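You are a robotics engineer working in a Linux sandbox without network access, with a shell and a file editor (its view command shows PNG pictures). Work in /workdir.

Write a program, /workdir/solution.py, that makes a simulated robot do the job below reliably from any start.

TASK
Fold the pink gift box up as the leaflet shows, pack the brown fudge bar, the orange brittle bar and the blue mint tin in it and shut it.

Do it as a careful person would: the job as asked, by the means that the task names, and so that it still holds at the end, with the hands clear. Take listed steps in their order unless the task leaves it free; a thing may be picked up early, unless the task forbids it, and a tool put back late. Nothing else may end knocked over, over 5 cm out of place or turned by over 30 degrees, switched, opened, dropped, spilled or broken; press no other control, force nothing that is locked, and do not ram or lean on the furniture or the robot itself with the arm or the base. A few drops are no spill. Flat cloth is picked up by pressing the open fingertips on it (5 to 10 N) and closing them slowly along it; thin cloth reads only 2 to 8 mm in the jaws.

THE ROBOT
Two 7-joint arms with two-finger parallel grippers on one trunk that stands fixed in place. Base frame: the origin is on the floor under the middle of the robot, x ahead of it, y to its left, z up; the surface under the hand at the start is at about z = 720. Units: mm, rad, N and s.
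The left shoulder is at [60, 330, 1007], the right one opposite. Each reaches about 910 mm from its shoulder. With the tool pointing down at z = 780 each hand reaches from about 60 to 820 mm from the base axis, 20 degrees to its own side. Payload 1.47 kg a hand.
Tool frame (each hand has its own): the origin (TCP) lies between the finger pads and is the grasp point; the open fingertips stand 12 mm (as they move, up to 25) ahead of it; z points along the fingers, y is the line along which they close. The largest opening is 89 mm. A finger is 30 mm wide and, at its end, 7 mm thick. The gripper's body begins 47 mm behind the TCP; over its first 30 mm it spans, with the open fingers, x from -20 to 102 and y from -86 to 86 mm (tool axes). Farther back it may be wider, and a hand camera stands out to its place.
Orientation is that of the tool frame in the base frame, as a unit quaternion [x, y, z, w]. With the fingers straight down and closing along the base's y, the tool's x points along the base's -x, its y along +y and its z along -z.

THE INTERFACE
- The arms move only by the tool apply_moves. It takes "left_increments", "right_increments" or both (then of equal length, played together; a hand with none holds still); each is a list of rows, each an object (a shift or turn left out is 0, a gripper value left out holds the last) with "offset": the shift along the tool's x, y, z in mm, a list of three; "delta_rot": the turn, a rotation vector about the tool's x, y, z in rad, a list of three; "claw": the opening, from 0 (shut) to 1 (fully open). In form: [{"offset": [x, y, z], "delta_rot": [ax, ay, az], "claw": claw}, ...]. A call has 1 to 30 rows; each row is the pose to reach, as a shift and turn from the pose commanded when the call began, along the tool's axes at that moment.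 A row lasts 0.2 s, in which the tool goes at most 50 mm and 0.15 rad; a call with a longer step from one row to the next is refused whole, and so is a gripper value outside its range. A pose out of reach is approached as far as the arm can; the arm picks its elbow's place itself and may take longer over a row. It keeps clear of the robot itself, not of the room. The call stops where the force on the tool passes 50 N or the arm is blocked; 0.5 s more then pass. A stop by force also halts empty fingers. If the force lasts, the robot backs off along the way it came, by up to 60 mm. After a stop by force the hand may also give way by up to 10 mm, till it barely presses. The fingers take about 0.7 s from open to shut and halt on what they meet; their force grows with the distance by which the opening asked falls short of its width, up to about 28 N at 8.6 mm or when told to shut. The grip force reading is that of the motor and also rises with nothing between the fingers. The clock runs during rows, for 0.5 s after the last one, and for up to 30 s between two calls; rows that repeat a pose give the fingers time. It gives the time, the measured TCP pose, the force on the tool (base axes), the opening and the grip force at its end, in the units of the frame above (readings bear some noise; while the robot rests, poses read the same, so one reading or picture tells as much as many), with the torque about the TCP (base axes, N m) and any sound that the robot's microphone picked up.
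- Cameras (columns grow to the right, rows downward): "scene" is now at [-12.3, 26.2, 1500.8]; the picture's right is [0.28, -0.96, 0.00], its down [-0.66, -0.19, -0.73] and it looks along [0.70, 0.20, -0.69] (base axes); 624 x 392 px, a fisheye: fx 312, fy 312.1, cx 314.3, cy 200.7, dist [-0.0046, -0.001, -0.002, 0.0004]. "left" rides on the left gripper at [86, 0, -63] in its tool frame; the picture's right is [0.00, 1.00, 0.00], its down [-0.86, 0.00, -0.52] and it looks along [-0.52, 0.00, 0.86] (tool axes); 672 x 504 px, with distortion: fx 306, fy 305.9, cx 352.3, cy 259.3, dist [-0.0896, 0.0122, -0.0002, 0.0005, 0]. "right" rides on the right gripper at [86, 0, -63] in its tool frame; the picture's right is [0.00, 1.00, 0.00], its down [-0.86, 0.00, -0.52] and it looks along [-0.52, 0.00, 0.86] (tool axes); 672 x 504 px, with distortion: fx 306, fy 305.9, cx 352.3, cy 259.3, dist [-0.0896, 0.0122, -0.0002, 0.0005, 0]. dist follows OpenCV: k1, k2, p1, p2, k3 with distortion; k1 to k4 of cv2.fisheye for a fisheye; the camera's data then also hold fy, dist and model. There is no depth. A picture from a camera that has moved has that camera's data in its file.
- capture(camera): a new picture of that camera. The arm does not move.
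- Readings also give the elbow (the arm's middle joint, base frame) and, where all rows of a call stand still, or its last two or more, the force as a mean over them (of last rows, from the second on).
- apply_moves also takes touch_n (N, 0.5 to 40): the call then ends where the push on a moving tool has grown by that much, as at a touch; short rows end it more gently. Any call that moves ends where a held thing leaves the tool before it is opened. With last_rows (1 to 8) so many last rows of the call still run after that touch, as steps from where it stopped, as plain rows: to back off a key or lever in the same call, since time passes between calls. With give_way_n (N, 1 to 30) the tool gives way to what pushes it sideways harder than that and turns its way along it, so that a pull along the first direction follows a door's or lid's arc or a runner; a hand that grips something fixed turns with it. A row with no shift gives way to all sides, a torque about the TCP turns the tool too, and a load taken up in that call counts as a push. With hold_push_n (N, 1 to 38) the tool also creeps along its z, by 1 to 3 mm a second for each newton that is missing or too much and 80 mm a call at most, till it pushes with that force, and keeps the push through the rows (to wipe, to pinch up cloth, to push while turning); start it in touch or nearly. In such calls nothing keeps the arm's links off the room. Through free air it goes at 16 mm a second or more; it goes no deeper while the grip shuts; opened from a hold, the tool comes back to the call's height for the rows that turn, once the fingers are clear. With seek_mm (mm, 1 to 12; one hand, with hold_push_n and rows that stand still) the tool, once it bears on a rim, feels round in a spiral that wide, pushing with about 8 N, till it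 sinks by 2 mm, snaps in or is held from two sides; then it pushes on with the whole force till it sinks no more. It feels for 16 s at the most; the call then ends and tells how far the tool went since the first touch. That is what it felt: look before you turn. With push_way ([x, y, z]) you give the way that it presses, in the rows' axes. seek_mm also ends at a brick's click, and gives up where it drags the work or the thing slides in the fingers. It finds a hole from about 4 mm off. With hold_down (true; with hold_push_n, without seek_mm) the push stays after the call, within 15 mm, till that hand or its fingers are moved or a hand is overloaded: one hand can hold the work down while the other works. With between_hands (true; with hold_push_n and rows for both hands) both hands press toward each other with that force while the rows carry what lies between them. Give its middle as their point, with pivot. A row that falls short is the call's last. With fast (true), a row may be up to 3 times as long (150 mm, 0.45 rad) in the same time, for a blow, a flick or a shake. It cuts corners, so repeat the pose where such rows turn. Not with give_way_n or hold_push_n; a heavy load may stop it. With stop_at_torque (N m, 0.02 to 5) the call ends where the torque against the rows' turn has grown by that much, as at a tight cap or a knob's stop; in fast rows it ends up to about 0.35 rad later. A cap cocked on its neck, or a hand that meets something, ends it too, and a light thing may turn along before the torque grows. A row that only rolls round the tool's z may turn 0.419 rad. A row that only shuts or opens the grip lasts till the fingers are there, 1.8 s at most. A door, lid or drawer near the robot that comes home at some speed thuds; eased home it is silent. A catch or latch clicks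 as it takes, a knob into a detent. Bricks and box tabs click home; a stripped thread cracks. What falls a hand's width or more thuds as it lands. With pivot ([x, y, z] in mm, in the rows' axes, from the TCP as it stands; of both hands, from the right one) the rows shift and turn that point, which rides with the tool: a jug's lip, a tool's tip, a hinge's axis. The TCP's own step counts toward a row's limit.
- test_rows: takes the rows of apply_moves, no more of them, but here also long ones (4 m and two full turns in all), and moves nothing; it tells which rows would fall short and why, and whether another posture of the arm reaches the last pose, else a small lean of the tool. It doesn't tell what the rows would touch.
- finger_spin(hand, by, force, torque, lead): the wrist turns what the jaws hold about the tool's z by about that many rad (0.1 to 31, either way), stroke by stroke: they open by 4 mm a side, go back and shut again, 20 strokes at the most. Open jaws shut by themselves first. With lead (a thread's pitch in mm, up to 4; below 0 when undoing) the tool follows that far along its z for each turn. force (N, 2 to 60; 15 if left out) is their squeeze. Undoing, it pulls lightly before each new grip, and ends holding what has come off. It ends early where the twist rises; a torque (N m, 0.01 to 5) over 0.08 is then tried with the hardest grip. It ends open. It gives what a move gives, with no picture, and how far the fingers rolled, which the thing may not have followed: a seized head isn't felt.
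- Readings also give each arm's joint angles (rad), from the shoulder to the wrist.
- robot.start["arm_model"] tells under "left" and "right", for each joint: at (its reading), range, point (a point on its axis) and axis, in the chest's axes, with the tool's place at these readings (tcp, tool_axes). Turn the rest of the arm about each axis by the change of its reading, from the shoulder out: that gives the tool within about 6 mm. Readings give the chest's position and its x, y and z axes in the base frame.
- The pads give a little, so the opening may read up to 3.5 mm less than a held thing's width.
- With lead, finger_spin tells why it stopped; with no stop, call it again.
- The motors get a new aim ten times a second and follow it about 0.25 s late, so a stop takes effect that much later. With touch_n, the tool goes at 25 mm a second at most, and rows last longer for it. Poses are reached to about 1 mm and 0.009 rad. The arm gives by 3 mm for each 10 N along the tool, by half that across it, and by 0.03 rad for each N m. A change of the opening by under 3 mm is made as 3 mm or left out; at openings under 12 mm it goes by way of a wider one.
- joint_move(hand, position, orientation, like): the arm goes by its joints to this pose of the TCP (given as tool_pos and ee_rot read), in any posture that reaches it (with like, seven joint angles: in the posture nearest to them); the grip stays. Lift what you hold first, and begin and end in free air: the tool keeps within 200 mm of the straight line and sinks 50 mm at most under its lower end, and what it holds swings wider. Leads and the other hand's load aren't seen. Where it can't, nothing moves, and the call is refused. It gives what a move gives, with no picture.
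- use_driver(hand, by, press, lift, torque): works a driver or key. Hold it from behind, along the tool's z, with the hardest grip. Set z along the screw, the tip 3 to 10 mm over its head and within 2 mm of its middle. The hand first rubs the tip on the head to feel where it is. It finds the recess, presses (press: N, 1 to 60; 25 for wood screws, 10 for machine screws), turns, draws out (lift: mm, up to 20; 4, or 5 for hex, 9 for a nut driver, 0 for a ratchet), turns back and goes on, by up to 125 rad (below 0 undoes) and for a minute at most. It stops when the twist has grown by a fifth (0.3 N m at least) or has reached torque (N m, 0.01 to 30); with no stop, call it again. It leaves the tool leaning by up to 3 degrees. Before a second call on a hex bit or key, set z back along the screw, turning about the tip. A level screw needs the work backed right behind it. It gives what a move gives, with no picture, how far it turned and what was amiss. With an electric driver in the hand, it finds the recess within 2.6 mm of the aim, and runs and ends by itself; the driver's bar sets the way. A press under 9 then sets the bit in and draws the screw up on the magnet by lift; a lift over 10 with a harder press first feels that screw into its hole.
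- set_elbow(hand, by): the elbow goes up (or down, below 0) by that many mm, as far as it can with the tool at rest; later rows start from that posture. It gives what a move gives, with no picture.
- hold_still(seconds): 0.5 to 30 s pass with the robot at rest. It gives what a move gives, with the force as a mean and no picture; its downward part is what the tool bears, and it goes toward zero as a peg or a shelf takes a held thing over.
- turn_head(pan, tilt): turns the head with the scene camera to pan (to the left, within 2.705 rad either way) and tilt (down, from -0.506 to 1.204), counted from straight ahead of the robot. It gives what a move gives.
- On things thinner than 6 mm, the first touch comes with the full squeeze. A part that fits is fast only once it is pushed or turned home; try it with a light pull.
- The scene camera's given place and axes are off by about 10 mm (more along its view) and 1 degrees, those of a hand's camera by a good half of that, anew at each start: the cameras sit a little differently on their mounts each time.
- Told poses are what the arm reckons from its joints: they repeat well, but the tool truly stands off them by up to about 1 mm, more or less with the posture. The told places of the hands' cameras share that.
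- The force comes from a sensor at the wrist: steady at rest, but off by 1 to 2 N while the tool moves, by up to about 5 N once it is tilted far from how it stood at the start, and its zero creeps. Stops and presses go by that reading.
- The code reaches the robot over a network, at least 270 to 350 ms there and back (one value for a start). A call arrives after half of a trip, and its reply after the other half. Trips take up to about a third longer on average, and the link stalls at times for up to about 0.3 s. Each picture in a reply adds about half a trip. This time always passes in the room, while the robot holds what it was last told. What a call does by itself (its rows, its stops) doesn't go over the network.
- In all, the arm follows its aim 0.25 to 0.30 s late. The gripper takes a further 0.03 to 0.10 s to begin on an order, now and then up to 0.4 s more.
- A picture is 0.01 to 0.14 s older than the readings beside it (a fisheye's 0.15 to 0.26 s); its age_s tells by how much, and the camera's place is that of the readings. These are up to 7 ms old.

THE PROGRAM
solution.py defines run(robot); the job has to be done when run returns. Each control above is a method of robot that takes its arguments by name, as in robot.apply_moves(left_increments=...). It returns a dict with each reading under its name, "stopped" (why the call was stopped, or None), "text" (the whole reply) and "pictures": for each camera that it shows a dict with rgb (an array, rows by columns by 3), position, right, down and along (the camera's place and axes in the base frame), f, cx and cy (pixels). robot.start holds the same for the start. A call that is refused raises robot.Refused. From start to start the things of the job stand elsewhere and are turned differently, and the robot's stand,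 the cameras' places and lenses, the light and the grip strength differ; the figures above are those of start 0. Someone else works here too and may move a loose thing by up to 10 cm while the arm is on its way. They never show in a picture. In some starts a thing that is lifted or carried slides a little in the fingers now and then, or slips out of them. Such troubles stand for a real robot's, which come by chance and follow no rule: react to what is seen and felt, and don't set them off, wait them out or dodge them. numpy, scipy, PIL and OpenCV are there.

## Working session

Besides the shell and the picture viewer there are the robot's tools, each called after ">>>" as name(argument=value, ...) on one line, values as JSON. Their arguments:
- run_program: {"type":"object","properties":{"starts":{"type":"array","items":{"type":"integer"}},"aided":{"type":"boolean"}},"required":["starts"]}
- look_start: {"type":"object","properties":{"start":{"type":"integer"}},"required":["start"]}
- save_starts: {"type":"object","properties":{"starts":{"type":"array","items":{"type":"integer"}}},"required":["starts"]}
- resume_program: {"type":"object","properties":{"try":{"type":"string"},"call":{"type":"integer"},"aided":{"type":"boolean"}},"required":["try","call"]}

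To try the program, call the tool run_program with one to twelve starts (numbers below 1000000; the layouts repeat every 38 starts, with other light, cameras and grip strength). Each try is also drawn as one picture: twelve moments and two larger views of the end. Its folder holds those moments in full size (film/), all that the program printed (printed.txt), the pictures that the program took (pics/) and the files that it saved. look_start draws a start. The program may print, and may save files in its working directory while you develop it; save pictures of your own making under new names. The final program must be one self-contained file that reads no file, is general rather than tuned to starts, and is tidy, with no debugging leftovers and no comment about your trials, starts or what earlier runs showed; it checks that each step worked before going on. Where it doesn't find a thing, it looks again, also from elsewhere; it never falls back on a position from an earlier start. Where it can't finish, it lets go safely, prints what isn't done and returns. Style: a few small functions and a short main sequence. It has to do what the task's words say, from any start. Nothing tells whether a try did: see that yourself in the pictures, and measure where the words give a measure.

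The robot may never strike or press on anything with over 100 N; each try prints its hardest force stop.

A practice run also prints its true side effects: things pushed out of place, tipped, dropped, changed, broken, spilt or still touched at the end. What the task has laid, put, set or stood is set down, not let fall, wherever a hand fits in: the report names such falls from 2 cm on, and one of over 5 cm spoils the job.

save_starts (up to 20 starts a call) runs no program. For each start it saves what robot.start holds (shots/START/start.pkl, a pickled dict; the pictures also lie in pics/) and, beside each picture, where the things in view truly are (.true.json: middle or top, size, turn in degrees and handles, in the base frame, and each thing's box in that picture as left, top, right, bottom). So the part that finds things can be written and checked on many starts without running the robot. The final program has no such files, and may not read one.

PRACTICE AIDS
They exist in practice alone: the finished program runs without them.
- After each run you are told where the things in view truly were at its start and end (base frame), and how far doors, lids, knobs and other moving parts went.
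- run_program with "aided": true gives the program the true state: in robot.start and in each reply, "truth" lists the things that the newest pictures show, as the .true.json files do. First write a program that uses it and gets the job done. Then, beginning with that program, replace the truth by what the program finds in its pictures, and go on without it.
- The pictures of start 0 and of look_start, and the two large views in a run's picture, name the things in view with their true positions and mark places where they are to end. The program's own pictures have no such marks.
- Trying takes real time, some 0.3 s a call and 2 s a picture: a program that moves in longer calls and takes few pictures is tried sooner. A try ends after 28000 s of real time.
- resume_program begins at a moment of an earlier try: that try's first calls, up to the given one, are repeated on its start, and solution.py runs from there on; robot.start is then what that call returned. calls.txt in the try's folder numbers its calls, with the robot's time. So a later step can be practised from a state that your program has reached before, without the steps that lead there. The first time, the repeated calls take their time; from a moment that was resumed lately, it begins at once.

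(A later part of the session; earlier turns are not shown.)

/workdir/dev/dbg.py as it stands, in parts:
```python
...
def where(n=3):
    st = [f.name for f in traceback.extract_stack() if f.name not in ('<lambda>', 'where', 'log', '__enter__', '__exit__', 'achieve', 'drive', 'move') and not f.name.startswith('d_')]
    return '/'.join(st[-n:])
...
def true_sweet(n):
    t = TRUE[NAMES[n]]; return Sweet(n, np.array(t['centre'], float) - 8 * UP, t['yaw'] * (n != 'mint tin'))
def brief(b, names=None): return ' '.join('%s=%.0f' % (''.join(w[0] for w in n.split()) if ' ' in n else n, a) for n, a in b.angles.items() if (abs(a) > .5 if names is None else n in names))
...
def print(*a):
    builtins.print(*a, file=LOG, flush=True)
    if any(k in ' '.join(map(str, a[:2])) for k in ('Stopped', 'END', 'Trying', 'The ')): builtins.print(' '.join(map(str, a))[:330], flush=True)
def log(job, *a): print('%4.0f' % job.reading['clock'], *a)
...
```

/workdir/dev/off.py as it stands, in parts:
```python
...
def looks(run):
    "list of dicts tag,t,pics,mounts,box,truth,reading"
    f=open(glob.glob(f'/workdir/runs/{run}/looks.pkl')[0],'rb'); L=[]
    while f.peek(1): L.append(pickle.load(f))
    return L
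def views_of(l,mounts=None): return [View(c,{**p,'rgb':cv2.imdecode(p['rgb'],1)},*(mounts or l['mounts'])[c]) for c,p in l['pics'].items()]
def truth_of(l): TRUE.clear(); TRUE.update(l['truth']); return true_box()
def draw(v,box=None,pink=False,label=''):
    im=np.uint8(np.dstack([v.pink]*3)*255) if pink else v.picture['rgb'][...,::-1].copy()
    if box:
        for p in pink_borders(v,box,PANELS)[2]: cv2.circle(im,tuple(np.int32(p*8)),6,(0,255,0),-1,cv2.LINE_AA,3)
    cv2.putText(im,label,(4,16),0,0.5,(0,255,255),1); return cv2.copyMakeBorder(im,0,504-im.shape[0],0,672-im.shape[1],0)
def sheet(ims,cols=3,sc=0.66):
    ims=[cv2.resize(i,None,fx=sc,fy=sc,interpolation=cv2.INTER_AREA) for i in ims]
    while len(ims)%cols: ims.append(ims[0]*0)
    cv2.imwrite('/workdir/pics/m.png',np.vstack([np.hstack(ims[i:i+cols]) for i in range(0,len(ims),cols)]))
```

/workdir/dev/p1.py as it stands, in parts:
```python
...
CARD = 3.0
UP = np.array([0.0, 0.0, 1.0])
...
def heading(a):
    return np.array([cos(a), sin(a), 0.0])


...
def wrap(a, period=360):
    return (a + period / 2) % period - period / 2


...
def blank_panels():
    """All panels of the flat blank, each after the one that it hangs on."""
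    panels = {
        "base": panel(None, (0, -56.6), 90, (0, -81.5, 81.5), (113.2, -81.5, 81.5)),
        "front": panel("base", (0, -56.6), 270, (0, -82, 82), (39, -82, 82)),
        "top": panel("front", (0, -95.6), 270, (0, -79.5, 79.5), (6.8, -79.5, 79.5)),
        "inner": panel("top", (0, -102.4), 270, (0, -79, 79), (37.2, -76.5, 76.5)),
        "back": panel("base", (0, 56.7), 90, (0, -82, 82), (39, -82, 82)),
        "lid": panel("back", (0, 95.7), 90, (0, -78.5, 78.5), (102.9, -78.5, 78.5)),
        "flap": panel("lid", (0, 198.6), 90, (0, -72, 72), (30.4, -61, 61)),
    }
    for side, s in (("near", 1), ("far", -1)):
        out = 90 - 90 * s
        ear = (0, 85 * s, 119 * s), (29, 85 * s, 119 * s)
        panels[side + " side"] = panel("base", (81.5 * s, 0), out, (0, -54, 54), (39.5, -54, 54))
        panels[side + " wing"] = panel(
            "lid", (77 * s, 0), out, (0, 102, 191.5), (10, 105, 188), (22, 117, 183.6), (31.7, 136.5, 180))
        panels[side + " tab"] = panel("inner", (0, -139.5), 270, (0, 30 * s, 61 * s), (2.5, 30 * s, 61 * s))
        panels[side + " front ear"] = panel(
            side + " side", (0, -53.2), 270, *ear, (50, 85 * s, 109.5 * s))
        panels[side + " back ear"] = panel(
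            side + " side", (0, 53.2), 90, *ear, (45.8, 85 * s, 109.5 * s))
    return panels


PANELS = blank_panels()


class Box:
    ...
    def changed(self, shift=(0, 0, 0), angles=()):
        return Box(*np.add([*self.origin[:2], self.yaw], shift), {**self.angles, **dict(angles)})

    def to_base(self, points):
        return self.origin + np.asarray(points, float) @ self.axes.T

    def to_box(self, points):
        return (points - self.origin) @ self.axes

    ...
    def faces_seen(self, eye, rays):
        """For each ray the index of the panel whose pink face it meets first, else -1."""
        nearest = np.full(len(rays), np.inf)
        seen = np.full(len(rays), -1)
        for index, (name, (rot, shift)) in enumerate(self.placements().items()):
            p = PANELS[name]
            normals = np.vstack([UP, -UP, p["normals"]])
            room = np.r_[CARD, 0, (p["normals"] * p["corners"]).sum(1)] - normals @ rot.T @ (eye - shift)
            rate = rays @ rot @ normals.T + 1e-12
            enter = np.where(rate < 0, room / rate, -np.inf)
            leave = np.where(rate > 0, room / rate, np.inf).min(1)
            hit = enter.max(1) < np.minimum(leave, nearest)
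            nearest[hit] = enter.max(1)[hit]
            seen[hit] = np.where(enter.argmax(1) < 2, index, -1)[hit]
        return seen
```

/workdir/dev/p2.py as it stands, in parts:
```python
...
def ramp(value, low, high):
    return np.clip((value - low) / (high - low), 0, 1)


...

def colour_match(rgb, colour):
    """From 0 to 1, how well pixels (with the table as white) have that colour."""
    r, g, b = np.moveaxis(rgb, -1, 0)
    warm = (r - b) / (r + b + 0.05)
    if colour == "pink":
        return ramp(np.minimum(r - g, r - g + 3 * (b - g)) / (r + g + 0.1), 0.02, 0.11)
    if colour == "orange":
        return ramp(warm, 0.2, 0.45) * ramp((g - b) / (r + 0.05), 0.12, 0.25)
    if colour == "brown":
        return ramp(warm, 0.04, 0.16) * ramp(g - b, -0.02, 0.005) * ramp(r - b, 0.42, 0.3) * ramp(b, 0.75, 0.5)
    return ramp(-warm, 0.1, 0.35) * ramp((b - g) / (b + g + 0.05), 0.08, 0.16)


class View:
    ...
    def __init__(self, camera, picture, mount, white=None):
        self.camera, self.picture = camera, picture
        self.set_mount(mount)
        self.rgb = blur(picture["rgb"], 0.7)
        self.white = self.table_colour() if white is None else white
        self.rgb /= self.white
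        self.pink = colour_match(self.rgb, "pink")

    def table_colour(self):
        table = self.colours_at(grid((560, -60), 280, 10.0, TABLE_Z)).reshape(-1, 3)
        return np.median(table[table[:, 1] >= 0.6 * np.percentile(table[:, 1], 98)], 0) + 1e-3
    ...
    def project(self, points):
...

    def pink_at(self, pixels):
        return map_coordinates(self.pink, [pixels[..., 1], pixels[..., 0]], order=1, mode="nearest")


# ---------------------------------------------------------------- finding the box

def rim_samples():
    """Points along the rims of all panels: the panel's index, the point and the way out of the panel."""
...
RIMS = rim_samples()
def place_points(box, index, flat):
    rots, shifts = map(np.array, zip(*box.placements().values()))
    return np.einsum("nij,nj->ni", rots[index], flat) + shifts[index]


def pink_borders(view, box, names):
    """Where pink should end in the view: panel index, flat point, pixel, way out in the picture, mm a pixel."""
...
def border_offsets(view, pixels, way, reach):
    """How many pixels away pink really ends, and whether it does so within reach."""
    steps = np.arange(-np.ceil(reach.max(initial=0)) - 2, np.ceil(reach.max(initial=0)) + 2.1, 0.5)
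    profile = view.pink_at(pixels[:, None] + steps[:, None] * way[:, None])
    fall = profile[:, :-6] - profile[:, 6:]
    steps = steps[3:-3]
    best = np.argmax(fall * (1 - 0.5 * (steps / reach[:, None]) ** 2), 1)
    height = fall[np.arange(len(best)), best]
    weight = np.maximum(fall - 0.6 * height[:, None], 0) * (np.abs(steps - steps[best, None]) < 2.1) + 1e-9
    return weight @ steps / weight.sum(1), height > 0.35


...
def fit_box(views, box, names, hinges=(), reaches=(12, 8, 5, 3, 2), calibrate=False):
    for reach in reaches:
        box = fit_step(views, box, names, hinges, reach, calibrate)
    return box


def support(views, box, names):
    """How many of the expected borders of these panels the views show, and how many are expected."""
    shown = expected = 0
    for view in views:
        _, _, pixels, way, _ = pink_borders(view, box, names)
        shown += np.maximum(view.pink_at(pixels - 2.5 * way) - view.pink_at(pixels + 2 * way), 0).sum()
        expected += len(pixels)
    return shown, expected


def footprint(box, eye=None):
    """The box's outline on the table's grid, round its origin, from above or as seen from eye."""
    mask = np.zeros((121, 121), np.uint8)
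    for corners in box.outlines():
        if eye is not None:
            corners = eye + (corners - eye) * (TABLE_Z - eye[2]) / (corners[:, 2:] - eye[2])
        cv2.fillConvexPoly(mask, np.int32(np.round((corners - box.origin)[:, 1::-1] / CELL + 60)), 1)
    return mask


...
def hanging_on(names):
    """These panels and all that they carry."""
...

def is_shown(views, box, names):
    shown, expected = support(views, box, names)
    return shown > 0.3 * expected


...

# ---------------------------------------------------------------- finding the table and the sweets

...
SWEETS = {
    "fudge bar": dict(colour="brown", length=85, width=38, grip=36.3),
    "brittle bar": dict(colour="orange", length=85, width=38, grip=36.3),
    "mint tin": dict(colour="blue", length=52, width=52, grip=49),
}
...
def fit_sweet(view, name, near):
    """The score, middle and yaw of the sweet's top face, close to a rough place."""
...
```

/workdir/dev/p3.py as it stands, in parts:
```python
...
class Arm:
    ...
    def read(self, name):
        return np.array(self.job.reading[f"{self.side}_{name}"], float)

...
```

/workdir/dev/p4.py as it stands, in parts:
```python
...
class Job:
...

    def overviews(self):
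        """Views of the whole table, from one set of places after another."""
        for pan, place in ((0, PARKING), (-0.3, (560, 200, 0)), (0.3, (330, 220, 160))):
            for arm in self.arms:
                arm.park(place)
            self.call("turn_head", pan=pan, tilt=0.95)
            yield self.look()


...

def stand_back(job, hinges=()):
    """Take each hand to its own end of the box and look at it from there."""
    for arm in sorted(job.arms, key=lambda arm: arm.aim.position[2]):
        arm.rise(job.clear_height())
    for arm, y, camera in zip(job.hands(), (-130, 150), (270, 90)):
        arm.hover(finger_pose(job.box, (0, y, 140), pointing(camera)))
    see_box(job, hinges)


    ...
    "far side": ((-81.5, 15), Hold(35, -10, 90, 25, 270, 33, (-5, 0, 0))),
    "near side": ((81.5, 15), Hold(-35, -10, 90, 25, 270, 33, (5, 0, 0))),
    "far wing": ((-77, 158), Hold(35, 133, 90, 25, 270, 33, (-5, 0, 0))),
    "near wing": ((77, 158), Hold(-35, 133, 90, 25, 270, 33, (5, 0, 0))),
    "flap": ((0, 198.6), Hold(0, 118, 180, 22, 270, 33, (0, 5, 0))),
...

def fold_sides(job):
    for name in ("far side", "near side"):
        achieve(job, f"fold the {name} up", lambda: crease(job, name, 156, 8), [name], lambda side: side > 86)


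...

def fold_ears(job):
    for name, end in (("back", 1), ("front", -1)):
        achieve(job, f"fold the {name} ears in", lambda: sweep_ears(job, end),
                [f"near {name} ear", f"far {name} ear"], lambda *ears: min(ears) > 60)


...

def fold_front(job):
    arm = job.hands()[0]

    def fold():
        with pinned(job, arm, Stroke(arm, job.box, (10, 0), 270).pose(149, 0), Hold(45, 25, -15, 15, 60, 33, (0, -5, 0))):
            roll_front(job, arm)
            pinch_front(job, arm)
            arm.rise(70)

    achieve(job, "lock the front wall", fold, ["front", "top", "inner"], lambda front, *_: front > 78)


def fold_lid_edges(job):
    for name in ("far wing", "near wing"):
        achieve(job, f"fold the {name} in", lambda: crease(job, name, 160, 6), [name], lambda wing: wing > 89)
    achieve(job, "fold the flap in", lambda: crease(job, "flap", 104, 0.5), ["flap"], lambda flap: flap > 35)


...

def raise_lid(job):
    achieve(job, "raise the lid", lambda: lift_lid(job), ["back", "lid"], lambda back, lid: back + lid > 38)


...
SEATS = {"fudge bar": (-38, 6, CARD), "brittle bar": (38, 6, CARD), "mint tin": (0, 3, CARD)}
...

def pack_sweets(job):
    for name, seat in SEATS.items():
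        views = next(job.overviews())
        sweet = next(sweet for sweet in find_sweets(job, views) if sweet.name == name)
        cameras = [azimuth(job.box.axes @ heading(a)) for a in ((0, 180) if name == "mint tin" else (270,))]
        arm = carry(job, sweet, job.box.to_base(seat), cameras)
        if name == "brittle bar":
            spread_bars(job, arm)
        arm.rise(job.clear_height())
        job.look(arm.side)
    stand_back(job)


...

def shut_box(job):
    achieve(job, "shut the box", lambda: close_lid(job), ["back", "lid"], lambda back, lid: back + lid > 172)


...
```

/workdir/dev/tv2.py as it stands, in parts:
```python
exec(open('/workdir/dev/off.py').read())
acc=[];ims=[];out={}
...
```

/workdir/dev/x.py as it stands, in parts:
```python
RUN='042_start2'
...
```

```bash
cd /workdir && cp -r dev dev_042 && python3 - <<'E'
s=open('/workdir/dev/p2.py').read()
s=s.replace('''        self.pink = colour_match(self.rgb, "pink")

''','''        self.pink = colour_match(self.rgb, "pink")
        self.dark = cv2.morphologyEx(np.uint8((self.rgb.max(2) < 0.3) & (self.pink < 0.5)), cv2.MORPH_OPEN, np.ones((9, 9)))

''')
a=s.index('def support'); b=s.index('def footprint')
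s=s[:a]+'''def support(view, box, names):
    """From 0 to 1, how clearly each expected border of these panels shows; those behind a dark finger are left out."""
    _, _, pixels, way, _ = pink_borders(view, box, names)
    columns, rows = np.int32(pixels - 2.5 * way).T
    return np.maximum(view.pink_at(pixels - 2.5 * way) - view.pink_at(pixels + 2 * way), 0)[view.dark[rows, columns] == 0]


def silhouette(view, box):
    mask = np.zeros(view.pink.shape, np.uint8)
    pixels = np.int32(8 * view.project(place_points(box, *RIMS[:2])))
    for index in range(len(PANELS)):
        cv2.fillPoly(mask, [pixels[RIMS[0] == index]], 1, shift=3)
    return mask > view.dark


def agreement(views, box, names):
    """How much of the views speaks for the box: pink within its outline, and the borders of these panels."""
    score = 0
    for view in views:
        size = np.linalg.norm(view.eye - box.origin) / view.picture["f"]
        score += (view.pink[silhouette(view, box)] - 0.5).sum() * size / 25 + (support(view, box, names) - 0.3).sum() / size
    return score


'''+s[b:]
a=s.index('def is_shown'); b=s.index('# ---------------------------------------------------------------- finding the table')
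s=s[:a]+'''def is_shown(views, box):
    return np.concatenate([support(view, box, PANELS) for view in views] + [np.zeros(20)]).mean() > 0.4


def read_folds(views, box, wanted):
    """The box as the views show it, after work that should have taken some hinges to the wanted angles."""
    def best(box, names, parts):
        choice = [box.changed(angles={name: part * wanted[name] for name in names}) for part in parts]
        return max([box, *choice], key=lambda other: agreement(views, other, hanging_on(names)))

    box = fit_box(views, best(box, wanted, np.linspace(0, 1, 11)), set(PANELS) - hanging_on(wanted))
    for name in wanted:
        box = best(box, [name], np.arange(-0.5, 1.3, 0.08))
    return fit_box(views, box, PANELS, [name for name, angle in box.angles.items() if abs(angle) > 3], (6, 4, 3, 2, 2))


'''+s[b:]
open('/workdir/dev/p2.py','w').write(s)
E
cat > dev/tv3.py <<'E'
exec(open('/workdir/dev/off.py').read())
def wanted_for(tag,t,prev):
    ch=lambda n: abs(t.angles[n]-prev.angles[n])
    if 'stand_back' not in tag and 'achieve' not in tag: return {}
    if 'fold_sides' in tag:
        s='near' if t.angles['near side']>5 else 'far'; return {s+' side':95,s+' front ear':-42,s+' back ear':-42}
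    if 'fold_ears' in tag:
        e='front' if t.angles['near front ear']>0 else 'back'; return {f'near {e} ear':85,f'far {e} ear':85}
    if 'fold_front' in tag: return {'front':89,'top':80,'inner':99}
    if 'fold_lid' in tag: return {'flap':55} if t.angles['flap']>5 else {'near wing':95} if prev.angles['far wing']>5 else {'far wing':95}
    if 'raise_lid' in tag: return {'back':33,'lid':23}
    if 'shut_box' in tag: return {'back':87,'lid':95,'flap':85}
    return {}
for run in sys.argv[1:]:
    L=[l for l in looks(run) if 'see_box' in l['tag']]
    box=prev=truth_of(L[0]); print('==',run); worst=np.zeros(3)
    for l in L:
        t=truth_of(l); V=views_of(l); w=wanted_for(l['tag'],t,prev); t0=time.time()
        box=read_folds(V,box,w) if w else fit_box(V,box,PANELS)
        e=np.r_[t.to_box(box.origin)[:2],wrap(box.yaw-t.yaw)]; sh=np.concatenate([support(v,box,PANELS) for v in V]).mean()
        off=np.concatenate([support(v,fit_box(V,box.changed((40,30,10)),PANELS),PANELS) for v in V]).mean() if w else 0
        if not w: worst=np.maximum(worst,abs(e))
        bad=[n for n in PANELS if abs(box.angles[n]-t.angles[n])>4]
        if w or abs(e).max()>2: print('%4d'%l['t'],e,'%.2f/%.2f'%(sh,off),brief(box,w),'| BAD' if bad else '',brief(box,bad),'true' if bad else '',brief(t,bad))
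        prev=t
    print('worst',worst)
E
time python3 dev/tv3.py 042_start2 042_start0
```

```text
== 042_start2
 383 [-0.6 -1.4  0.4] 0.82/0.06 fs=95 ffe=-44 fbe=-45    
 395 [-0.8 -2.   0.3] 0.66/0.00     
 454 [-0.9 -0.9  0.2] 0.86/0.08 ns=93 nfe=-42 nbe=-42    
 509 [-0.5 -0.3  0.2] 0.85/0.07 nbe=87 fbe=90 | BAD fbe=90 true fbe=85
 562 [-0.8 -1.3  0.2] 0.85/0.09 nfe=80 ffe=50    
 614 [-0.7 -1.1  0.2] 0.86/0.08 nfe=83 ffe=79 | BAD nfe=83 true nfe=87
 703 [-0.9 -0.3  0.6] 0.91/0.07 front=48 top=49 inner=61 | BAD front=48 top=49 inner=61 nfe=83 ffe=79 true front=52 top=57 inner=36 nfe=87 ffe=87
 780 [-1.1  0.   0.3] 0.94/0.07 front=47 top=49 inner=61 | BAD front=47 top=49 inner=61 nfe=83 ffe=79 true front=52 top=57 inner=49 nfe=87 ffe=87
 858 [-0.4 -0.2  0.4] 0.87/0.07 front=83 top=38 inner=61 | BAD front=83 top=38 inner=61 nfe=80 ffe=79 true front=89 top=80 inner=98 nfe=90 ffe=90
 917 [-0.8 -0.7  0.4] 0.89/0.07 fw=100 | BAD front=82 top=39 inner=60 nfe=80 ffe=80 true front=89 top=81 inner=98 nfe=90 ffe=90
 930 [-2.4 -1.6  0.7] 0.60/0.00  | BAD front=82 top=39 inner=60 nfe=80 ffe=80 true front=89 top=81 inner=98 nfe=90 ffe=90
 985 [-0.6  0.1  0.4] 0.89/0.08 nw=92 | BAD front=83 top=40 inner=58 nfe=80 ffe=80 true front=89 top=81 inner=98 nfe=90 ffe=90
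 990 [-2.4 -1.1  0.6] 0.75/0.00  | BAD front=83 top=40 inner=58 nfe=80 ffe=80 true front=89 top=81 inner=98 nfe=90 ffe=90
1034 [-0.8 -1.   0.6] 0.89/0.10 flap=53 | BAD front=84 top=40 inner=57 nfe=80 ffe=81 true front=89 top=81 inner=98 nfe=90 ffe=90
1038 [-1.7 -2.9  0.6] 0.64/0.00  | BAD front=84 top=40 inner=57 nfe=80 ffe=81 true front=89 top=81 inner=98 nfe=90 ffe=90
1087 [-0.6 -1.3  0.6] 0.84/0.07 back=35 lid=21 | BAD front=83 top=41 inner=56 nfe=81 ffe=81 true front=89 top=81 inner=98 nfe=90 ffe=90
1260 [-1.1 -1.6  0.3] 0.87/0.05 back=45 lid=48 flap=40 | BAD front=84 top=41 inner=56 back=45 lid=48 flap=40 nfe=83 ffe=82 true front=89 top=81 inner=98 back=51 lid=41 flap=64 nfe=90 ffe=90
1267 [-2.  -2.1  0.3] 0.79/0.00  | BAD front=84 top=41 inner=56 back=45 lid=48 flap=40 nfe=83 ffe=82 true front=89 top=81 inner=98 back=51 lid=41 flap=64 nfe=90 ffe=90
1315 [-0.2 -1.2 -0.1] 0.69/0.07 back=87 lid=91 flap=85 | BAD front=84 top=42 inner=56 nfe=81 ffe=83 true front=89 top=81 inner=98 nfe=90 ffe=90
worst [2.4 2.9 0.8]
== 042_start0
 287 [-0.6  0.6  0. ] 0.88/0.03 fs=94 ffe=-43 fbe=-44    
 362 [ 0.   0.7 -0.7] 0.91/0.06 ns=94 nfe=-42 nbe=-42    
 420 [-0.5  1.2 -0.7] 0.90/0.04 nbe=14 fbe=90 | BAD nbe=14 true nbe=86
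 474 [-0.1  0.9 -0.1] 0.90/0.04 nfe=87 ffe=50 | BAD nbe=15 true nbe=86
 530 [-0.1  0.6 -0.1] 0.91/0.04 nfe=90 ffe=79 | BAD nbe=16 true nbe=86
 620 [-0.2  1.3 -0.3] 0.83/0.05 front=83 top=71 inner=21 | BAD front=83 top=71 inner=21 nbe=16 ffe=82 true front=89 top=81 inner=98 nbe=86 ffe=90
 685 [-0.5  1.6 -0.4] 0.84/0.04 fw=99 | BAD front=83 top=71 inner=21 nbe=16 ffe=82 true front=89 top=81 inner=98 nbe=86 ffe=90
 755 [0.2 1.6 0. ] 0.84/0.04 nw=93 | BAD front=83 top=71 inner=21 nbe=16 ffe=83 true front=89 top=81 inner=98 nbe=86 ffe=90
 807 [ 0.1  1.7 -0. ] 0.82/0.04 flap=58 | BAD front=82 top=72 inner=21 nbe=16 ffe=82 true front=89 top=81 inner=98 nbe=86 ffe=90
 866 [-0.4  2.   0.1] 0.75/0.03 back=35 lid=21 | BAD front=82 top=73 inner=20 nbe=17 ffe=82 true front=89 top=81 inner=98 nbe=86 ffe=90
1055 [-0.2  2.1 -0.5] 0.65/0.05 back=87 lid=91 flap=85 | BAD front=81 top=73 inner=20 nbe=17 ffe=82 true front=89 top=81 inner=98 nbe=89 ffe=90
worst [1.6 2.  0.6]
real	0m42.878s
user	0m45.938s
sys	0m0.150s
```

```bash
cd /workdir && python3 - <<'E'
s=open('/workdir/dev/p1.py').read()
s=s.replace('''            side + " side", (0, 53.2), 90, *ear, (45.8, 85 * s, 109.5 * s))
    return panels
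''','''            side + " side", (0, 53.2), 90, *ear, (45.8, 85 * s, 109.5 * s))
    for name, p in panels.items():
        creases = [p["out"] + 180] + [q["out"] for q in panels.values() if q["parent"] == name and q["length"] > CARD]
        p["pink"] = np.r_[True, True, [max(normal @ heading(a) for a in creases) > 0.999 for normal in p["normals"]]]
    return panels
''')
s=s.replace('np.where(enter.argmax(1) < 2, index, -1)','np.where(p["pink"][enter.argmax(1)], index, -1)')
s=s.replace('"""All panels of the flat blank, each after the one that it hangs on."""','"""All panels of the flat blank, each after the one that it hangs on; faces and creases are pink, cut edges not."""')
open('/workdir/dev/p1.py','w').write(s)
E
cat > /tmp/a.py <<'E'
exec(open('/workdir/dev/off.py').read())
L=looks('042_start0')
l=[l for l in L if round(l['t'])==420][0]; t=truth_of(l); V=views_of(l)
for n in ('near back ear','far back ear'):
  for v in V: print(n,v.camera,np.array([agreement([v],t.changed(angles={n:a}),[n]) for a in (-42,-20,0,14,30,50,70,78,82,86,90,94)])-agreement([v],t,[]))
v=V[2]
ims=[draw(v,t,p)[270:400,250:460] for p in (0,1)]+[draw(v,t.changed(angles={'near back ear':14}),0)[270:400,250:460]]
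sheet(ims,3,2.2)
E
python3 /tmp/a.py
```

```text
near back ear scene [-4.  -1.6  2.1  1.   0.1  0.   0.   0.   0.   0.   0.   0. ]
near back ear left [-14.6  -4.1  -1.2  -1.1   0.7   0.7   0.7   0.7   0.7   0.7   0.4   0.2]
near back ear right [-33.6 -27.  -14.9  -1.4   0.    0.5   2.3   2.6   3.1   7.    6.8   4.8]
far back ear scene [-6.1 -7.4 -7.1 -5.7 -3.5 -1.4 -0.1 -0.  -0.1  0.   0.  -0.1]
far back ear left [-14.8  -4.2  -1.2  -0.8   0.7   0.7   0.5   0.4   0.4   0.5   0.4   0.2]
far back ear right [-32.4 -25.5 -14.4  -0.1   0.8   0.6   3.1   4.4   6.5   7.    2.5   1.4]
```

View /workdir/pics/m.png

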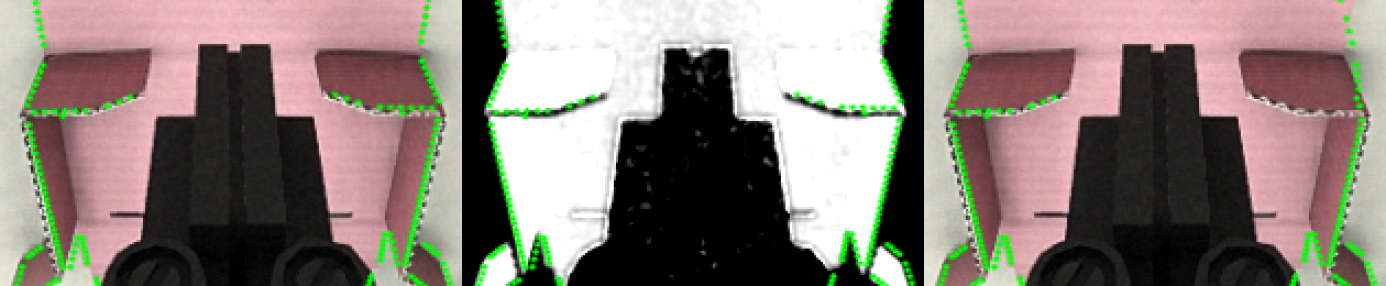

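```bash
cd /workdir && python3 - <<'E'
s=open('/workdir/dev/p2.py').read()
a=s.index('def support'); b=s.index('def silhouette')
s=s[:a]+'''def support(view, box, names):
    """From 0 to 1, how clearly each expected border of these panels shows; those behind a dark finger are left out."""
    _, _, pixels, way, _ = pink_borders(view, box, names)
    sides = np.array([pixels - 2.5 * way, pixels + 2 * way])
    pink, light = sample(view.pink, sides), np.log(sample(view.rgb[..., 1], sides) + 0.05)
    clear = np.maximum(pink[0] - pink[1], pink[0] * ramp(abs(light[0] - light[1]), 0.15, 0.4))
    return clear[sample(view.dark, sides).max(0) == 0]


'''+s[b:]
a=s.index('\n    def pink_at'); b=s.index('\n\n# ---------------------------------------------------------------- finding the box')
s=s[:a]+s[b:]
s=s.replace('view.pink_at(pixels[:, None]','sample(view.pink, pixels[:, None]')
s=s.replace('''def colour_match(''','''def sample(image, pixels):
    return map_coordinates(image, [pixels[..., 1], pixels[..., 0]], order=1, mode="nearest")


def colour_match(''')
a=s.index('def read_folds'); b=s.index('# ---------------------------------------------------------------- finding the table')
s=s[:a]+'''def read_folds(views, box, wanted):
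    """The box as the views show it, after work that should have taken some hinges to the wanted angles."""
    def best(choice):
        return max((box.changed(angles=angles) for angles in choice), key=lambda other: agreement(views, other, moved))

    moved = hanging_on(wanted)
    box = best(zip(wanted, angles) for angles in np.linspace([*wanted.values()], [box.angles[name] for name in wanted], 15))
    box = fit_box(views, box, set(PANELS) - moved)
    for name, angle in wanted.items():
        box = best([{}] + [{name: part * angle} for part in np.arange(-0.5, 1.3, 0.06)])
    return fit_box(views, box, PANELS, [name for name, angle in box.angles.items() if abs(angle) > 3], (6, 4, 3, 2, 2))


'''+s[b:]
open('/workdir/dev/p2.py','w').write(s)
s=open('/workdir/dev/tv3.py').read()
s=s.replace("f'far {e} ear':85}","f'far {e} ear':85,'near side':88,'far side':88}")
s=s.replace("bad=[n for n in PANELS if abs(box.angles[n]-t.angles[n])>4]","bad=[n for n in w if abs(box.angles[n]-t.angles[n])>4]")
s=s.replace("if w or abs(e).max()>2: print","if bad or abs(e).max()>2 or sh<.6 or off>.25: print").replace("brief(box,w),","")
open('/workdir/dev/tv3.py','w').write(s)
E
(python3 dev/tv3.py 042_start2 042_start0 042_start11 > /tmp/o1 &  python3 dev/tv3.py 042_start21 042_start25 042_start30 > /tmp/o2; wait; cat /tmp/o1 /tmp/o2)
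```

```text
== 042_start2
 395 [-0.8 -2.   0.3] 0.72/0.00    
 703 [-0.9 -0.3  0.6] 0.92/0.10 | BAD front=48 top=41 inner=78 true front=52 top=57 inner=36
 780 [-1.   0.1  0.3] 0.95/0.09 | BAD top=31 inner=80 true top=57 inner=49
 858 [-0.5 -0.2  0.4] 0.88/0.11 | BAD front=85 top=19 inner=80 true front=89 top=80 inner=98
 917 [-1.  -0.8  0.4] 0.90/0.13 | BAD fw=117 true fw=100
 930 [-2.4 -1.5  0.8] 0.60/0.00    
 990 [-2.3 -1.   0.6] 0.77/0.00    
1038 [-1.9 -3.4  0.5] 0.79/0.00    
1260 [-1.1 -1.6 -0. ] 0.94/0.12 | BAD flap=55 true flap=64
worst [2.4 3.4 0.8]
== 042_start0
 620 [-0.3  1.1 -0.3] 0.91/0.07 | BAD top=-5 true top=81
 685 [-0.6  1.5 -0.3] 0.91/0.06 | BAD fw=117 true fw=100
 866 [-0.5  1.8  0.1] 0.89/0.04 | BAD back=37 lid=19 true back=32 lid=25
 998 [-0.2  2.   0.2] 0.76/0.00    
1055 [-0.3  0.4 -0.4] 0.71/0.08 | BAD flap=-12 true flap=84
worst [1.8 2.  0.6]
== 042_start11
worst [1.7 1.5 0.7]
== 042_start21
 618 [ 0.5  1.2 -0.5] 0.89/0.06 | BAD front=80 top=9 inner=94 true front=89 top=79 inner=100
 681 [-0.2  0.2 -0.4] 0.90/0.04 | BAD fw=124 true fw=101
1085 [ 0.7 -1.2  0.1] 0.85/0.08 | BAD flap=-36 true flap=84
worst [1.  0.7 0.8]
== 042_start25
worst [0.5 1.8 0.4]
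== 042_start30
 637 [ 0.1  1.1 -0.1] 0.93/0.05 | BAD front=85 top=97 inner=-12 true front=89 top=79 inner=100
 700 [-0.2  1.1 -0.1] 0.93/0.05 | BAD fw=117 true fw=100
 872 [-0.1  1.3 -0. ] 0.87/0.06 | BAD back=39 lid=16 true back=34 lid=21
worst [1.1 1.6 0.5]
```

```bash
cd /workdir && cat > /tmp/a.py <<'E'
exec(open('/workdir/dev/off.py').read())
L=looks('042_start0')
l=[l for l in L if round(l['t'])==685][0]; t=truth_of(l); V=views_of(l); t=fit_box(V,t,PANELS)
n='far wing'
for v in V: print(n,v.camera,np.array([agreement([v],t.changed(angles={n:a}),[n]) for a in (0,40,70,80,90,95,100,105,110,117,124)])-agreement([v],t,[]))
v=V[2]
ims=[draw(v,t,p)[110:290,420:500] for p in (0,1)]+[draw(v,t.changed(angles={n:117}),0)[110:290,420:500]]
ims+=[draw(v,t,p)[110:290,210:290] for p in (0,1)]+[draw(v,t.changed(angles={n:117}),0)[110:290,210:290]]
sheet(ims,6,2.2)
E
python3 /tmp/a.py
```

```text
far wing scene [-1.7 -6.9 -4.2 -1.4  2.3  3.2  3.9  4.1  2.4 -1.2 -3. ]
far wing left [-11.5  -6.8  -0.8  -0.5  -0.3  -0.1   0.    0.    0.    0.    0. ]
far wing right [-62.7 -68.4 -45.7 -32.8 -18.3  -4.4  10.9   1.2   0.3  18.3  17.3]
```

View /workdir/pics/m.png

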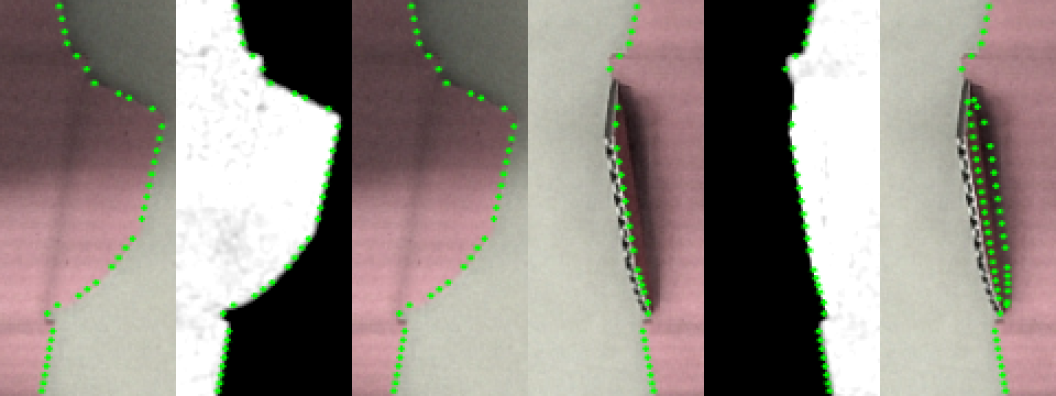

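```bash
cd /workdir && python3 - <<'E'
s=open('/workdir/dev/p2.py').read()
a=s.index('def read_folds'); b=s.index('# ---------------------------------------------------------------- finding the table')
s=s[:a]+'''def read_folds(views, box, folds):
    """The box as the views show it, after work on folds, each of which should take some hinges to given angles."""
    def scan(box, fold):
        wanted, before = np.array([*fold.values()]), [box.angles[name] for name in fold]
        stages = *np.outer(np.linspace(1.08, 0, 28), wanted), *np.linspace(before, wanted, 15)
        return max((box.changed(angles=zip(fold, stage)) for stage in stages),
                   key=lambda other: agreement(views, other, hanging_on(fold)))

    still = set(PANELS).difference(*map(hanging_on, folds))
    for fold in folds:
        box = scan(fit_box(views, box, still), fold)
    return fit_box(views, box, PANELS, [name for name, angle in box.angles.items() if folds and abs(angle) > 3])


'''+s[b:]
s=s.replace("(support(view, box, names) - 0.3)","(support(view, box, names) - 0.45)")
open('/workdir/dev/p2.py','w').write(s)
s=open('/workdir/dev/tv3.py').read()
s=s.replace("box=read_folds(V,box,w) if w else fit_box(V,box,PANELS)","box=read_folds(V,box,[{n:a for n,a in w.items() if s in n} for s in ('near','far')] if len(w)==4 else [w] if w else [])")
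open('/workdir/dev/tv3.py','w').write(s)
E
(python3 dev/tv3.py 042_start2 042_start0 042_start11 > /tmp/o1 &  python3 dev/tv3.py 042_start21 042_start25 042_start30 > /tmp/o2; wait; cat /tmp/o1 /tmp/o2)
```

```text
== 042_start2
 395 [-0.8 -2.1  0.3] 0.72/0.00    
 562 [-0.8 -1.4  0.2] 0.85/0.10 | BAD ffe=88 true ffe=51
 703 [-0.7 -0.3  0.5] 0.94/0.09 | BAD front=48 top=46 inner=55 true front=52 top=57 inner=36
 780 [-1.1 -0.1  0.3] 0.94/0.09 | BAD front=48 top=49 inner=60 true front=52 top=57 inner=49
 858 [-0.7 -0.3  0.5] 0.93/0.09 | BAD front=79 top=72 inner=90 true front=89 top=80 inner=98
 930 [-2.5 -1.5  0.7] 0.71/0.00    
 990 [-2.8 -1.9  0.7] 0.82/0.00    
1038 [-2.1 -3.5  0.7] 0.87/0.00    
1260 [-1.2 -1.4  0.2] 0.96/0.07 | BAD flap=52 true flap=64
1267 [-1.9 -2.   0.2] 0.87/0.00    
worst [2.8 3.5 0.7]
== 042_start0
 474 [-0.3  0.9 -0.1] 0.92/0.06 | BAD ffe=88 true ffe=51
 866 [-0.8  1.7 -0.1] 0.95/0.06 | BAD back=37 lid=20 true back=32 lid=25
worst [1.9 2.  0.6]
== 042_start11
 442 [-0.3  0.8  0.5] 0.84/0.09 | BAD ffe=88 true ffe=51
 496 [-0.6  1.   0.7] 0.86/0.10 | BAD ffe=87 true ffe=54
 552 [-0.6  1.   0.7] 0.85/0.14 | BAD ffe=88 true ffe=55
 607 [-0.3  1.1  0.6] 0.83/0.15 | BAD ffe=88 true ffe=55
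worst [1.7 1.3 0.7]
== 042_start21
 420 [0.1 0.2 0. ] 0.91/0.06 | BAD nfe=88 true nfe=51
 474 [ 0.6  0.2 -0.2] 0.90/0.05 | BAD nfe=85 true nfe=59
 618 [ 0.4  1.2 -0.6] 0.93/0.06 | BAD front=83 top=74 inner=91 true front=89 top=79 inner=100
worst [1.1 0.8 0.8]
== 042_start25
 368 [0.1 1.2 0.1] 0.94/0.09 | BAD nbe=30 true nbe=86
 420 [-0.4  0.9 -0.1] 0.92/0.09 | BAD ffe=88 true ffe=51
 473 [-0.5  0.9  0. ] 0.91/0.10 | BAD ffe=88 true ffe=54
 525 [-0.1  1.3 -0.2] 0.90/0.11 | BAD ffe=88 true ffe=55
 578 [-0.4  1.1 -0.1] 0.90/0.13 | BAD ffe=88 true ffe=55
worst [0.6 1.3 0.4]
== 042_start30
 493 [ 0.2  0.7 -0. ] 0.93/0.05 | BAD nfe=88 true nfe=58
 637 [ 0.1  1.1 -0.1] 0.97/0.05 | BAD front=85 inner=95 true front=89 inner=100
 872 [-0.   1.2 -0.1] 0.94/0.05 | BAD lid=17 true lid=21
worst [1.4 1.5 0.6]
```

```bash
cd /workdir && python3 - <<'E'
s=open('/workdir/dev/p2.py').read()
a=s.index('    still = set(PANELS).difference'); b=s.index('# ---------------------------------------------------------------- finding the table')
s=s[:a]+'''    hinges = [name for fold in folds for name in fold]
    still = set(PANELS) - hanging_on(hinges)
    sides = [name for name in ("near side", "far side") if name in still and box.angles[name]]
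    for fold in folds:
        box = scan(fit_box(views, box, still, sides), fold)
    return fit_box(views, box, PANELS, hinges + sides)


'''+s[b:]
open('/workdir/dev/p2.py','w').write(s)
s=open('/workdir/dev/tv3.py').read()
s=s.replace(",'near side':88,'far side':88}","}").replace("if len(w)==4","if len(w)==2 and 'ear' in str(w)")
s=s.replace("        prev=t\n","        prev=t\n        if box.angles['front']>70: box=box.changed(angles={'front':89,'top':80,'inner':99,'near front ear':90,'far front ear':90})\n")
s=s.replace("box=read_folds(","old=box; box=read_folds(").replace("        prev=t\n","        prev=t\n        if 'stand_back' not in l['tag']: box=old\n")
open('/workdir/dev/tv3.py','w').write(s)
E
(python3 dev/tv3.py 042_start2 042_start0 042_start11 > /tmp/o1 &  python3 dev/tv3.py 042_start21 042_start25 042_start30 > /tmp/o2; wait; cat /tmp/o1 /tmp/o2)
```

```text
== 042_start2
 395 [-0.6 -2.1  0.3] 0.72/0.00    
 703 [-0.7 -0.4  0.5] 0.94/0.09 | BAD front=48 top=46 inner=55 true front=52 top=57 inner=36
 780 [-1.1 -0.2  0.3] 0.94/0.09 | BAD front=48 top=49 inner=60 true front=52 top=57 inner=49
 858 [-0.8 -0.4  0.5] 0.92/0.09 | BAD front=85 true front=89
 930 [-2.4 -2.8  0.5] 0.75/0.00    
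 990 [-2.5 -2.   0.6] 0.81/0.00    
1038 [-1.9 -4.1  0.6] 0.89/0.00    
1215 [-0.9 -2.4  0.3] 0.86/0.00    
1260 [-1.2 -1.5  0.2] 0.97/0.07 | BAD flap=57 true flap=64
1267 [-1.  -2.3 -0.3] 0.88/0.00    
worst [2.5 4.1 0.7]
== 042_start0
 866 [-1.   1.4 -0.1] 0.95/0.05 | BAD back=36 lid=20 true back=32 lid=25
worst [1.6 1.7 0.7]
== 042_start11
worst [1.8 1.3 0.7]
== 042_start21
 618 [ 0.4  1.2 -0.6] 0.93/0.06 | BAD front=83 top=74 inner=91 true front=89 top=79 inner=100
worst [1.  1.1 0.7]
== 042_start25
worst [0.9 1.7 0.4]
== 042_start30
 441 [ 0.6  0.4 -0.5] 0.94/0.06 | BAD nbe=91 true nbe=86
 637 [ 0.2  1.1 -0.1] 0.97/0.05 | BAD front=85 inner=95 true front=89 inner=100
 872 [ 0.1  1.1 -0.1] 0.94/0.04 | BAD lid=17 true lid=21
worst [1.  1.6 0.5]
```

```bash
cd /workdir && cat > /tmp/a.py <<'E'
exec(open('/workdir/dev/off.py').read())
for run in (0,2,21,30):
  L=looks('042_start%d'%run); print('==',run)
  for l in L:
    if 'pack_sweets' not in l['tag'] or 'overviews' in l['tag']: continue
    t=truth_of(l); V=views_of(l)
    if l['tag'].endswith('carry'):
        v=V[0]; b=fit_box(V,t.changed((2,-2,1)),PANELS); s=max((true_sweet(n) for n in SWEETS),key=lambda s:s.middle[2])
        R=[fit_sweet(v,s.name,s.middle+dz*UP) for dz in (-9,-6,-3,0,3,6)]
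        print('%4d hand'%l['t'],s.name[0],'box',t.to_box(b.origin)[:2],'%.1f %.2f'%(wrap(b.yaw-t.yaw),support(v,b,PANELS).mean()),' '.join('%.2f%s'%(r[0],np.int32(np.round((r[1].middle-s.middle)@t.axes))[:2]) for r in R))
    else:
      for v in V:
        if len(V)>1 and v.camera!=('left' if t.mirror>0 else 'right'): continue
        R=[fit_sweet(v,n,t.to_base(SEATS[n])) for n in SWEETS]
        print('%4d   in'%l['t'],' '.join('%.2f%s'%(r[0],np.int32(np.round((r[1].middle-true_sweet(r[1].name).middle)@t.axes))[:2]) for r in R))
E
python3 /tmp/a.py
```

```text
== 0
 886   in 0.00[-178  216] 0.01[-112 -154] 0.00[ 358 -124]
 896 hand f box [-1.   0.5] 0.2 0.95 0.65[-3  6] 0.69[-2  9] 0.65[-1  8] 0.61[0 3] 0.58[ 0 -1] 0.51[-4 -7]
 907   in 0.70[1 1] 0.27[-142 -115] 0.18[ 257 -222]
 921   in 0.01[39 32] 0.18[-141  -81] 0.04[ 315 -170]
 931 hand b box [-0.4 -0. ] 0.1 0.86 0.61[-1 11] 0.61[0 7] 0.64[-1  6] 0.64[0 2] 0.65[ 0 -3] 0.53[  0 -10]
 956   in 0.69[ 2 -1] 0.72[-1  0] 0.14[ 291 -237]
 972   in 0.22[-14  -5] 0.00[62 87] 0.02[ 235 -237]
 983 hand m box [ 0.4 -1.1] -0.2 0.90 0.82[ 1 -1] 0.81[ 2 -1] 0.82[ 0 -1] 0.84[1 0] 0.81[-1  0] 0.67[-2  0]
 993   in 0.83[1 0] 0.76[0 0] 0.90[0 0]
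 998   in 0.59[3 3] 0.49[-11   5] 0.91[0 2]
== 2
1104   in 0.00[-206 -160] 0.00[ -83 -287] 0.00[236 304]
1113 hand f box [-0.8 -0.7] 0.6 0.94 0.71[-1 10] 0.82[0 9] 0.85[-1  6] 0.81[-1  0] 0.63[ 0 -3] 0.56[ -3 -10]
1122   in 0.66[-2 -1] 0.31[-151 -223] 0.16[158 354]
1138   in 0.00[ 84 -76] 0.00[ -83 -287] 0.00[236 304]
1149 hand b box [-0.5 -0.6] 0.5 0.93 0.68[-1 14] 0.77[0 8] 0.82[-1  6] 0.83[-1  0] 0.72[ 0 -4] 0.62[  1 -10]
1171   in 0.68[ 0 -1] 0.73[-2 -1] 0.19[153 352]
1185   in 0.20[ 33 -26] 0.32[-19  11] 0.12[147 374]
1195 hand m box [-2.  -4.3] 0.5 0.77 0.68[13 -3] 0.66[ 8 -4] 0.57[4 0] 0.60[-2 -3] 0.56[-5 -2] 0.52[-14   1]
1205   in 0.67[ 0 -4] 0.73[-1 -2] 0.85[-2 -2]
1210   in 0.66[0 0] 0.79[-1 -1] 0.89[-1 -1]
== 21
 917   in 0.00[-215  249] 0.00[-148   14] 0.00[ 116 -257]
 928 hand f box [-0.5 -0.8] -0.2 0.92 0.73[ 0 10] 0.76[0 8] 0.72[1 6] 0.60[1 1] 0.59[ 1 -4] 0.55[ -4 -11]
 938   in 0.64[2 1] 0.28[-223  -64] 0.21[  29 -300]
 952   in 0.00[91 66] 0.08[-203  -45] 0.00[ 116 -257]
 962 hand b box [ 0.  -1.3] -0.3 0.91 0.71[1 8] 0.75[2 7] 0.73[0 2] 0.71[ 1 -2] 0.70[ 2 -3] 0.61[ 0 -9]
 987   in 0.75[ 1 -1] 0.78[ 0 -1] 0.22[  24 -303]
1002   in 0.10[33 18] 0.34[-9 -3] 0.10[  43 -312]
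1017 hand m box [-0.1 -1.2] 0.1 0.66 0.70[14 -1] 0.68[10 -1] 0.55[ 6 -3] 0.64[ 0 -1] 0.55[-3 -1] 0.52[-12   4]
1027   in 0.69[-1 -1] 0.80[ 0 -1] 0.87[1 0]
1032   in 0.64[3 1] 0.81[0 2] 0.93[1 0]
== 30
 891   in 0.00[-99 333] 0.01[ 42 243] 0.00[399 -28]
 901 hand f box [0.3 0.5] 0.1 0.91 0.75[ 0 11] 0.73[0 8] 0.67[1 7] 0.62[-2 -1] 0.64[ 1 -2] 0.52[-2 -6]
 910   in 0.63[2 0] 0.26[ 16 258] 0.17[ 320 -128]
 922   in 0.00[84 76] 0.07[ 31 263] 0.00[307 -93]
```

```bash
cd /workdir
grep -h " blank \[\| drag \| spin " runs/042_start2/log.txt | cut -c1-50 | sed -n '7,20p'; grep -h "lay_ready/shove_blank/push" runs/042_start*/trace.txt | sed 's/lay_ready.shove_blank.push//; s/w0.0.[0-9]*//; s/ z\[.*//; s/stopped.* q/ STOP q/'; cat > /tmp/a.py <<'E'
exec(open('/workdir/dev/off.py').read())
L=looks('042_start2')
ims=[draw(views_of(l)[0],None,label='%d'%l['t'])[100:330,160:480] for l in L if 180<l['t']<260]
sheet(ims,4,1.1)
E
python3 /tmp/a.py
```

```text
 166 blank [ 440. -165.] -12.0 err [ 1.6 -5.2] -0.
 166 spin right to [ 428.8 -163.8] 0
 187 blank [ 420. -158.] -2.0 err [ 2.4 -3.6] -0.2
 187 drag right to [508.5 -12.8] -2
 210 blank [463. -91.] -1.0 err [ 1.3 -3.4] -0.4
 210 drag right to [529.2  20. ] -1
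 232 blank [485. -54.] -2.0 err [ 1.1 -3.4] -0.0
 232 drag left to [528.5  20. ] -2
 256 blank [522.   5.] -2.0 err [ 0.2 -4.1] -0.6
 256 drag left to [528.5  20. ] -2
 280 blank [528.  15.] -2.0 err [-0.  -3.7] -0.3
  98    r [ 68.2 187.   -0.1] F[ 4.2 -1.   6.5]    q[ 0.1  0.3 -0.   2.5  0.   0.4  0.2]
 121    r [ 103.  -135.3    2.9] F[-0.9  3.6  9.8]    q[ 0.6  0.6  0.   1.9 -0.   0.6  1.7]
 142    l [ -53.6 -131.3   -0.3] F[-2.6  0.8  4.3]    q[ 0.4  0.7  0.   1.6 -0.   0.8  0.3]
  71    r [-126.7 -108.6    0.8] F[ 1.7 -1.3  3.7]    q[ 0.3  0.3 -0.   2.4  0.   0.4 -2. ]
  72    r [-133.4 -106.2    0.8] F[ 1.2 -1.2  3.9]    q[ 0.3  0.3 -0.   2.4  0.   0.5 -2.1]
  98    r [  -1.1 -145.9    0.6] F[ 3.9 -0.4  5. ]    q[ 0.1  0.5  0.   2.  -0.   0.6  0.4]
 121    r [154.3 193.2   4.1] F[-2.7 -0.9  5. ]    q[ 0.7  0.8  0.   1.6 -0.   0.8  1.5]
 142    l [53.1 87.2  2.7] F[-1.5 -1.4  4.7]    q[ 0.5  0.5  0.   2.  -0.   0.6 -0.2]
  90    r [ 87.6 171.6  -2.1] F[-2.6  0.4  4.5]    q[ 0.5  0.8  0.   1.6 -0.   0.8  1. ]
  91    r [ 95.6 169.3  -2.1] F[-2.5 -0.8  4.7]    q[ 0.5  0.8  0.   1.6 -0.   0.8  1. ]
 180    r [-62.3 176.6  -2. ] F[-2.4 -1.   2.5]    q[ 0.6  0.7  0.   1.7 -0.   0.7  0.7]
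 203    r [-91.8 206.4   1.2] F[ 0.8 -1.2  3. ]    q[ 0.6  0.8  0.1  1.6 -0.1  0.8 -0.2]
 225    r [-19.1  78.2   1.3] F[0.8 0.3 1.2]   STOP q[ 0.6  0.6  0.   1.9 -0.   0.6 -0.4]
 248    l [-56.1 144.2   3.1] F[ 2.  -2.8  6.6]    q[ 0.5  0.6  0.   1.9 -0.   0.6 -1.6]
 272    l [-13.8  71.8   2.9] F[ 1.4 -3.   6.4]    q[ 0.5  0.6  0.   2.  -0.   0.6 -1.4]
  26    r [ -77.1 -137.4    2.7] F[1.2 3.4 7.4]    q[ 0.6  0.6  0.   2.  -0.   0.6  1.4]
  53    l [-126.9 -108.8    0. ] F[ 1.4 -1.5  4.4]    q[ 0.5  0.4  0.   2.3 -0.   0.5 -2. ]
  54    l [-133.5 -105.6   -0.1] F[ 1.9 -0.9  3.6]    q[ 0.5  0.4  0.   2.3 -0.   0.5 -2. ]
  79    l [  39.1 -144.    -0.1] F[ 2.4 -0.1  3.8]    q[ 0.4  0.5  0.   2.1 -0.   0.6  0.5]
 101    r [127.4  80.6   2.6] F[-3.5 -0.6  8.9]    q[ 0.5  0.5  0.   2.  -0.   0.6  0.2]
 122    r [45.4 58.9  2.7] F[-2.7 -1.   5.7]    q[ 0.5  0.6  0.   2.  -0.   0.6  0.2]
  86    l [-21.9 194.3  -0. ] F[2.  1.1 3.7]    q[ 0.6  0.3 -0.   2.4  0.   0.4  0.9]
 107    r [ -46.2 -133.2   -0. ] F[-3.3  0.6  4.7]    q[ 0.3  0.7  0.   1.7 -0.   0.7  0.2]
 129    l [ 14.  121.    2.9] F[-0.8 -2.2  4.9]    q[ 0.5  0.6  0.   2.  -0.   0.6 -0.9]
  91    r [ 125.5 -109.     0.1] F[-3.9 -0.1  5.4]    q[ 0.4  0.8  0.   1.5 -0.   0.8  1.5]
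  92    r [ 135.1 -104.6    0. ] F[-1.4  1.1  4.4]    q[ 0.4  0.8  0.   1.5 -0.   0.8  1.5]
 112    r [-26.8 -75.3   2.9] F[0.3 1.9 3.1]    q[ 0.4  0.6  0.1  1.8 -0.1  0.7 -0. ]
 134    r [-6.7 12.8  3.4] F[0.5 2.5 5.5]    q[ 0.5  0.6  0.   1.9 -0.   0.7 -0.1]
 159    r [-24.5 193.5   0. ] F[2.5 0.9 4.1]    q[ 0.4  0.3 -0.1  2.4  0.1  0.4  0.6]
 160    r [-31.2 191.3  -0.1] F[2.2 0.2 3.5]    q[ 0.4  0.3 -0.1  2.4  0.1  0.4  0.6]
 180    r [98.1 13.6  2.9] F[-3.   0.3  5.7]    q[ 0.5  0.5  0.   2.  -0.   0.6  0.9]
 201    l [ -50.6 -132.3    0.3] F[-3.   0.7  4.3]    q[ 0.4  0.7  0.   1.7 -0.   0.7  0.3]
```

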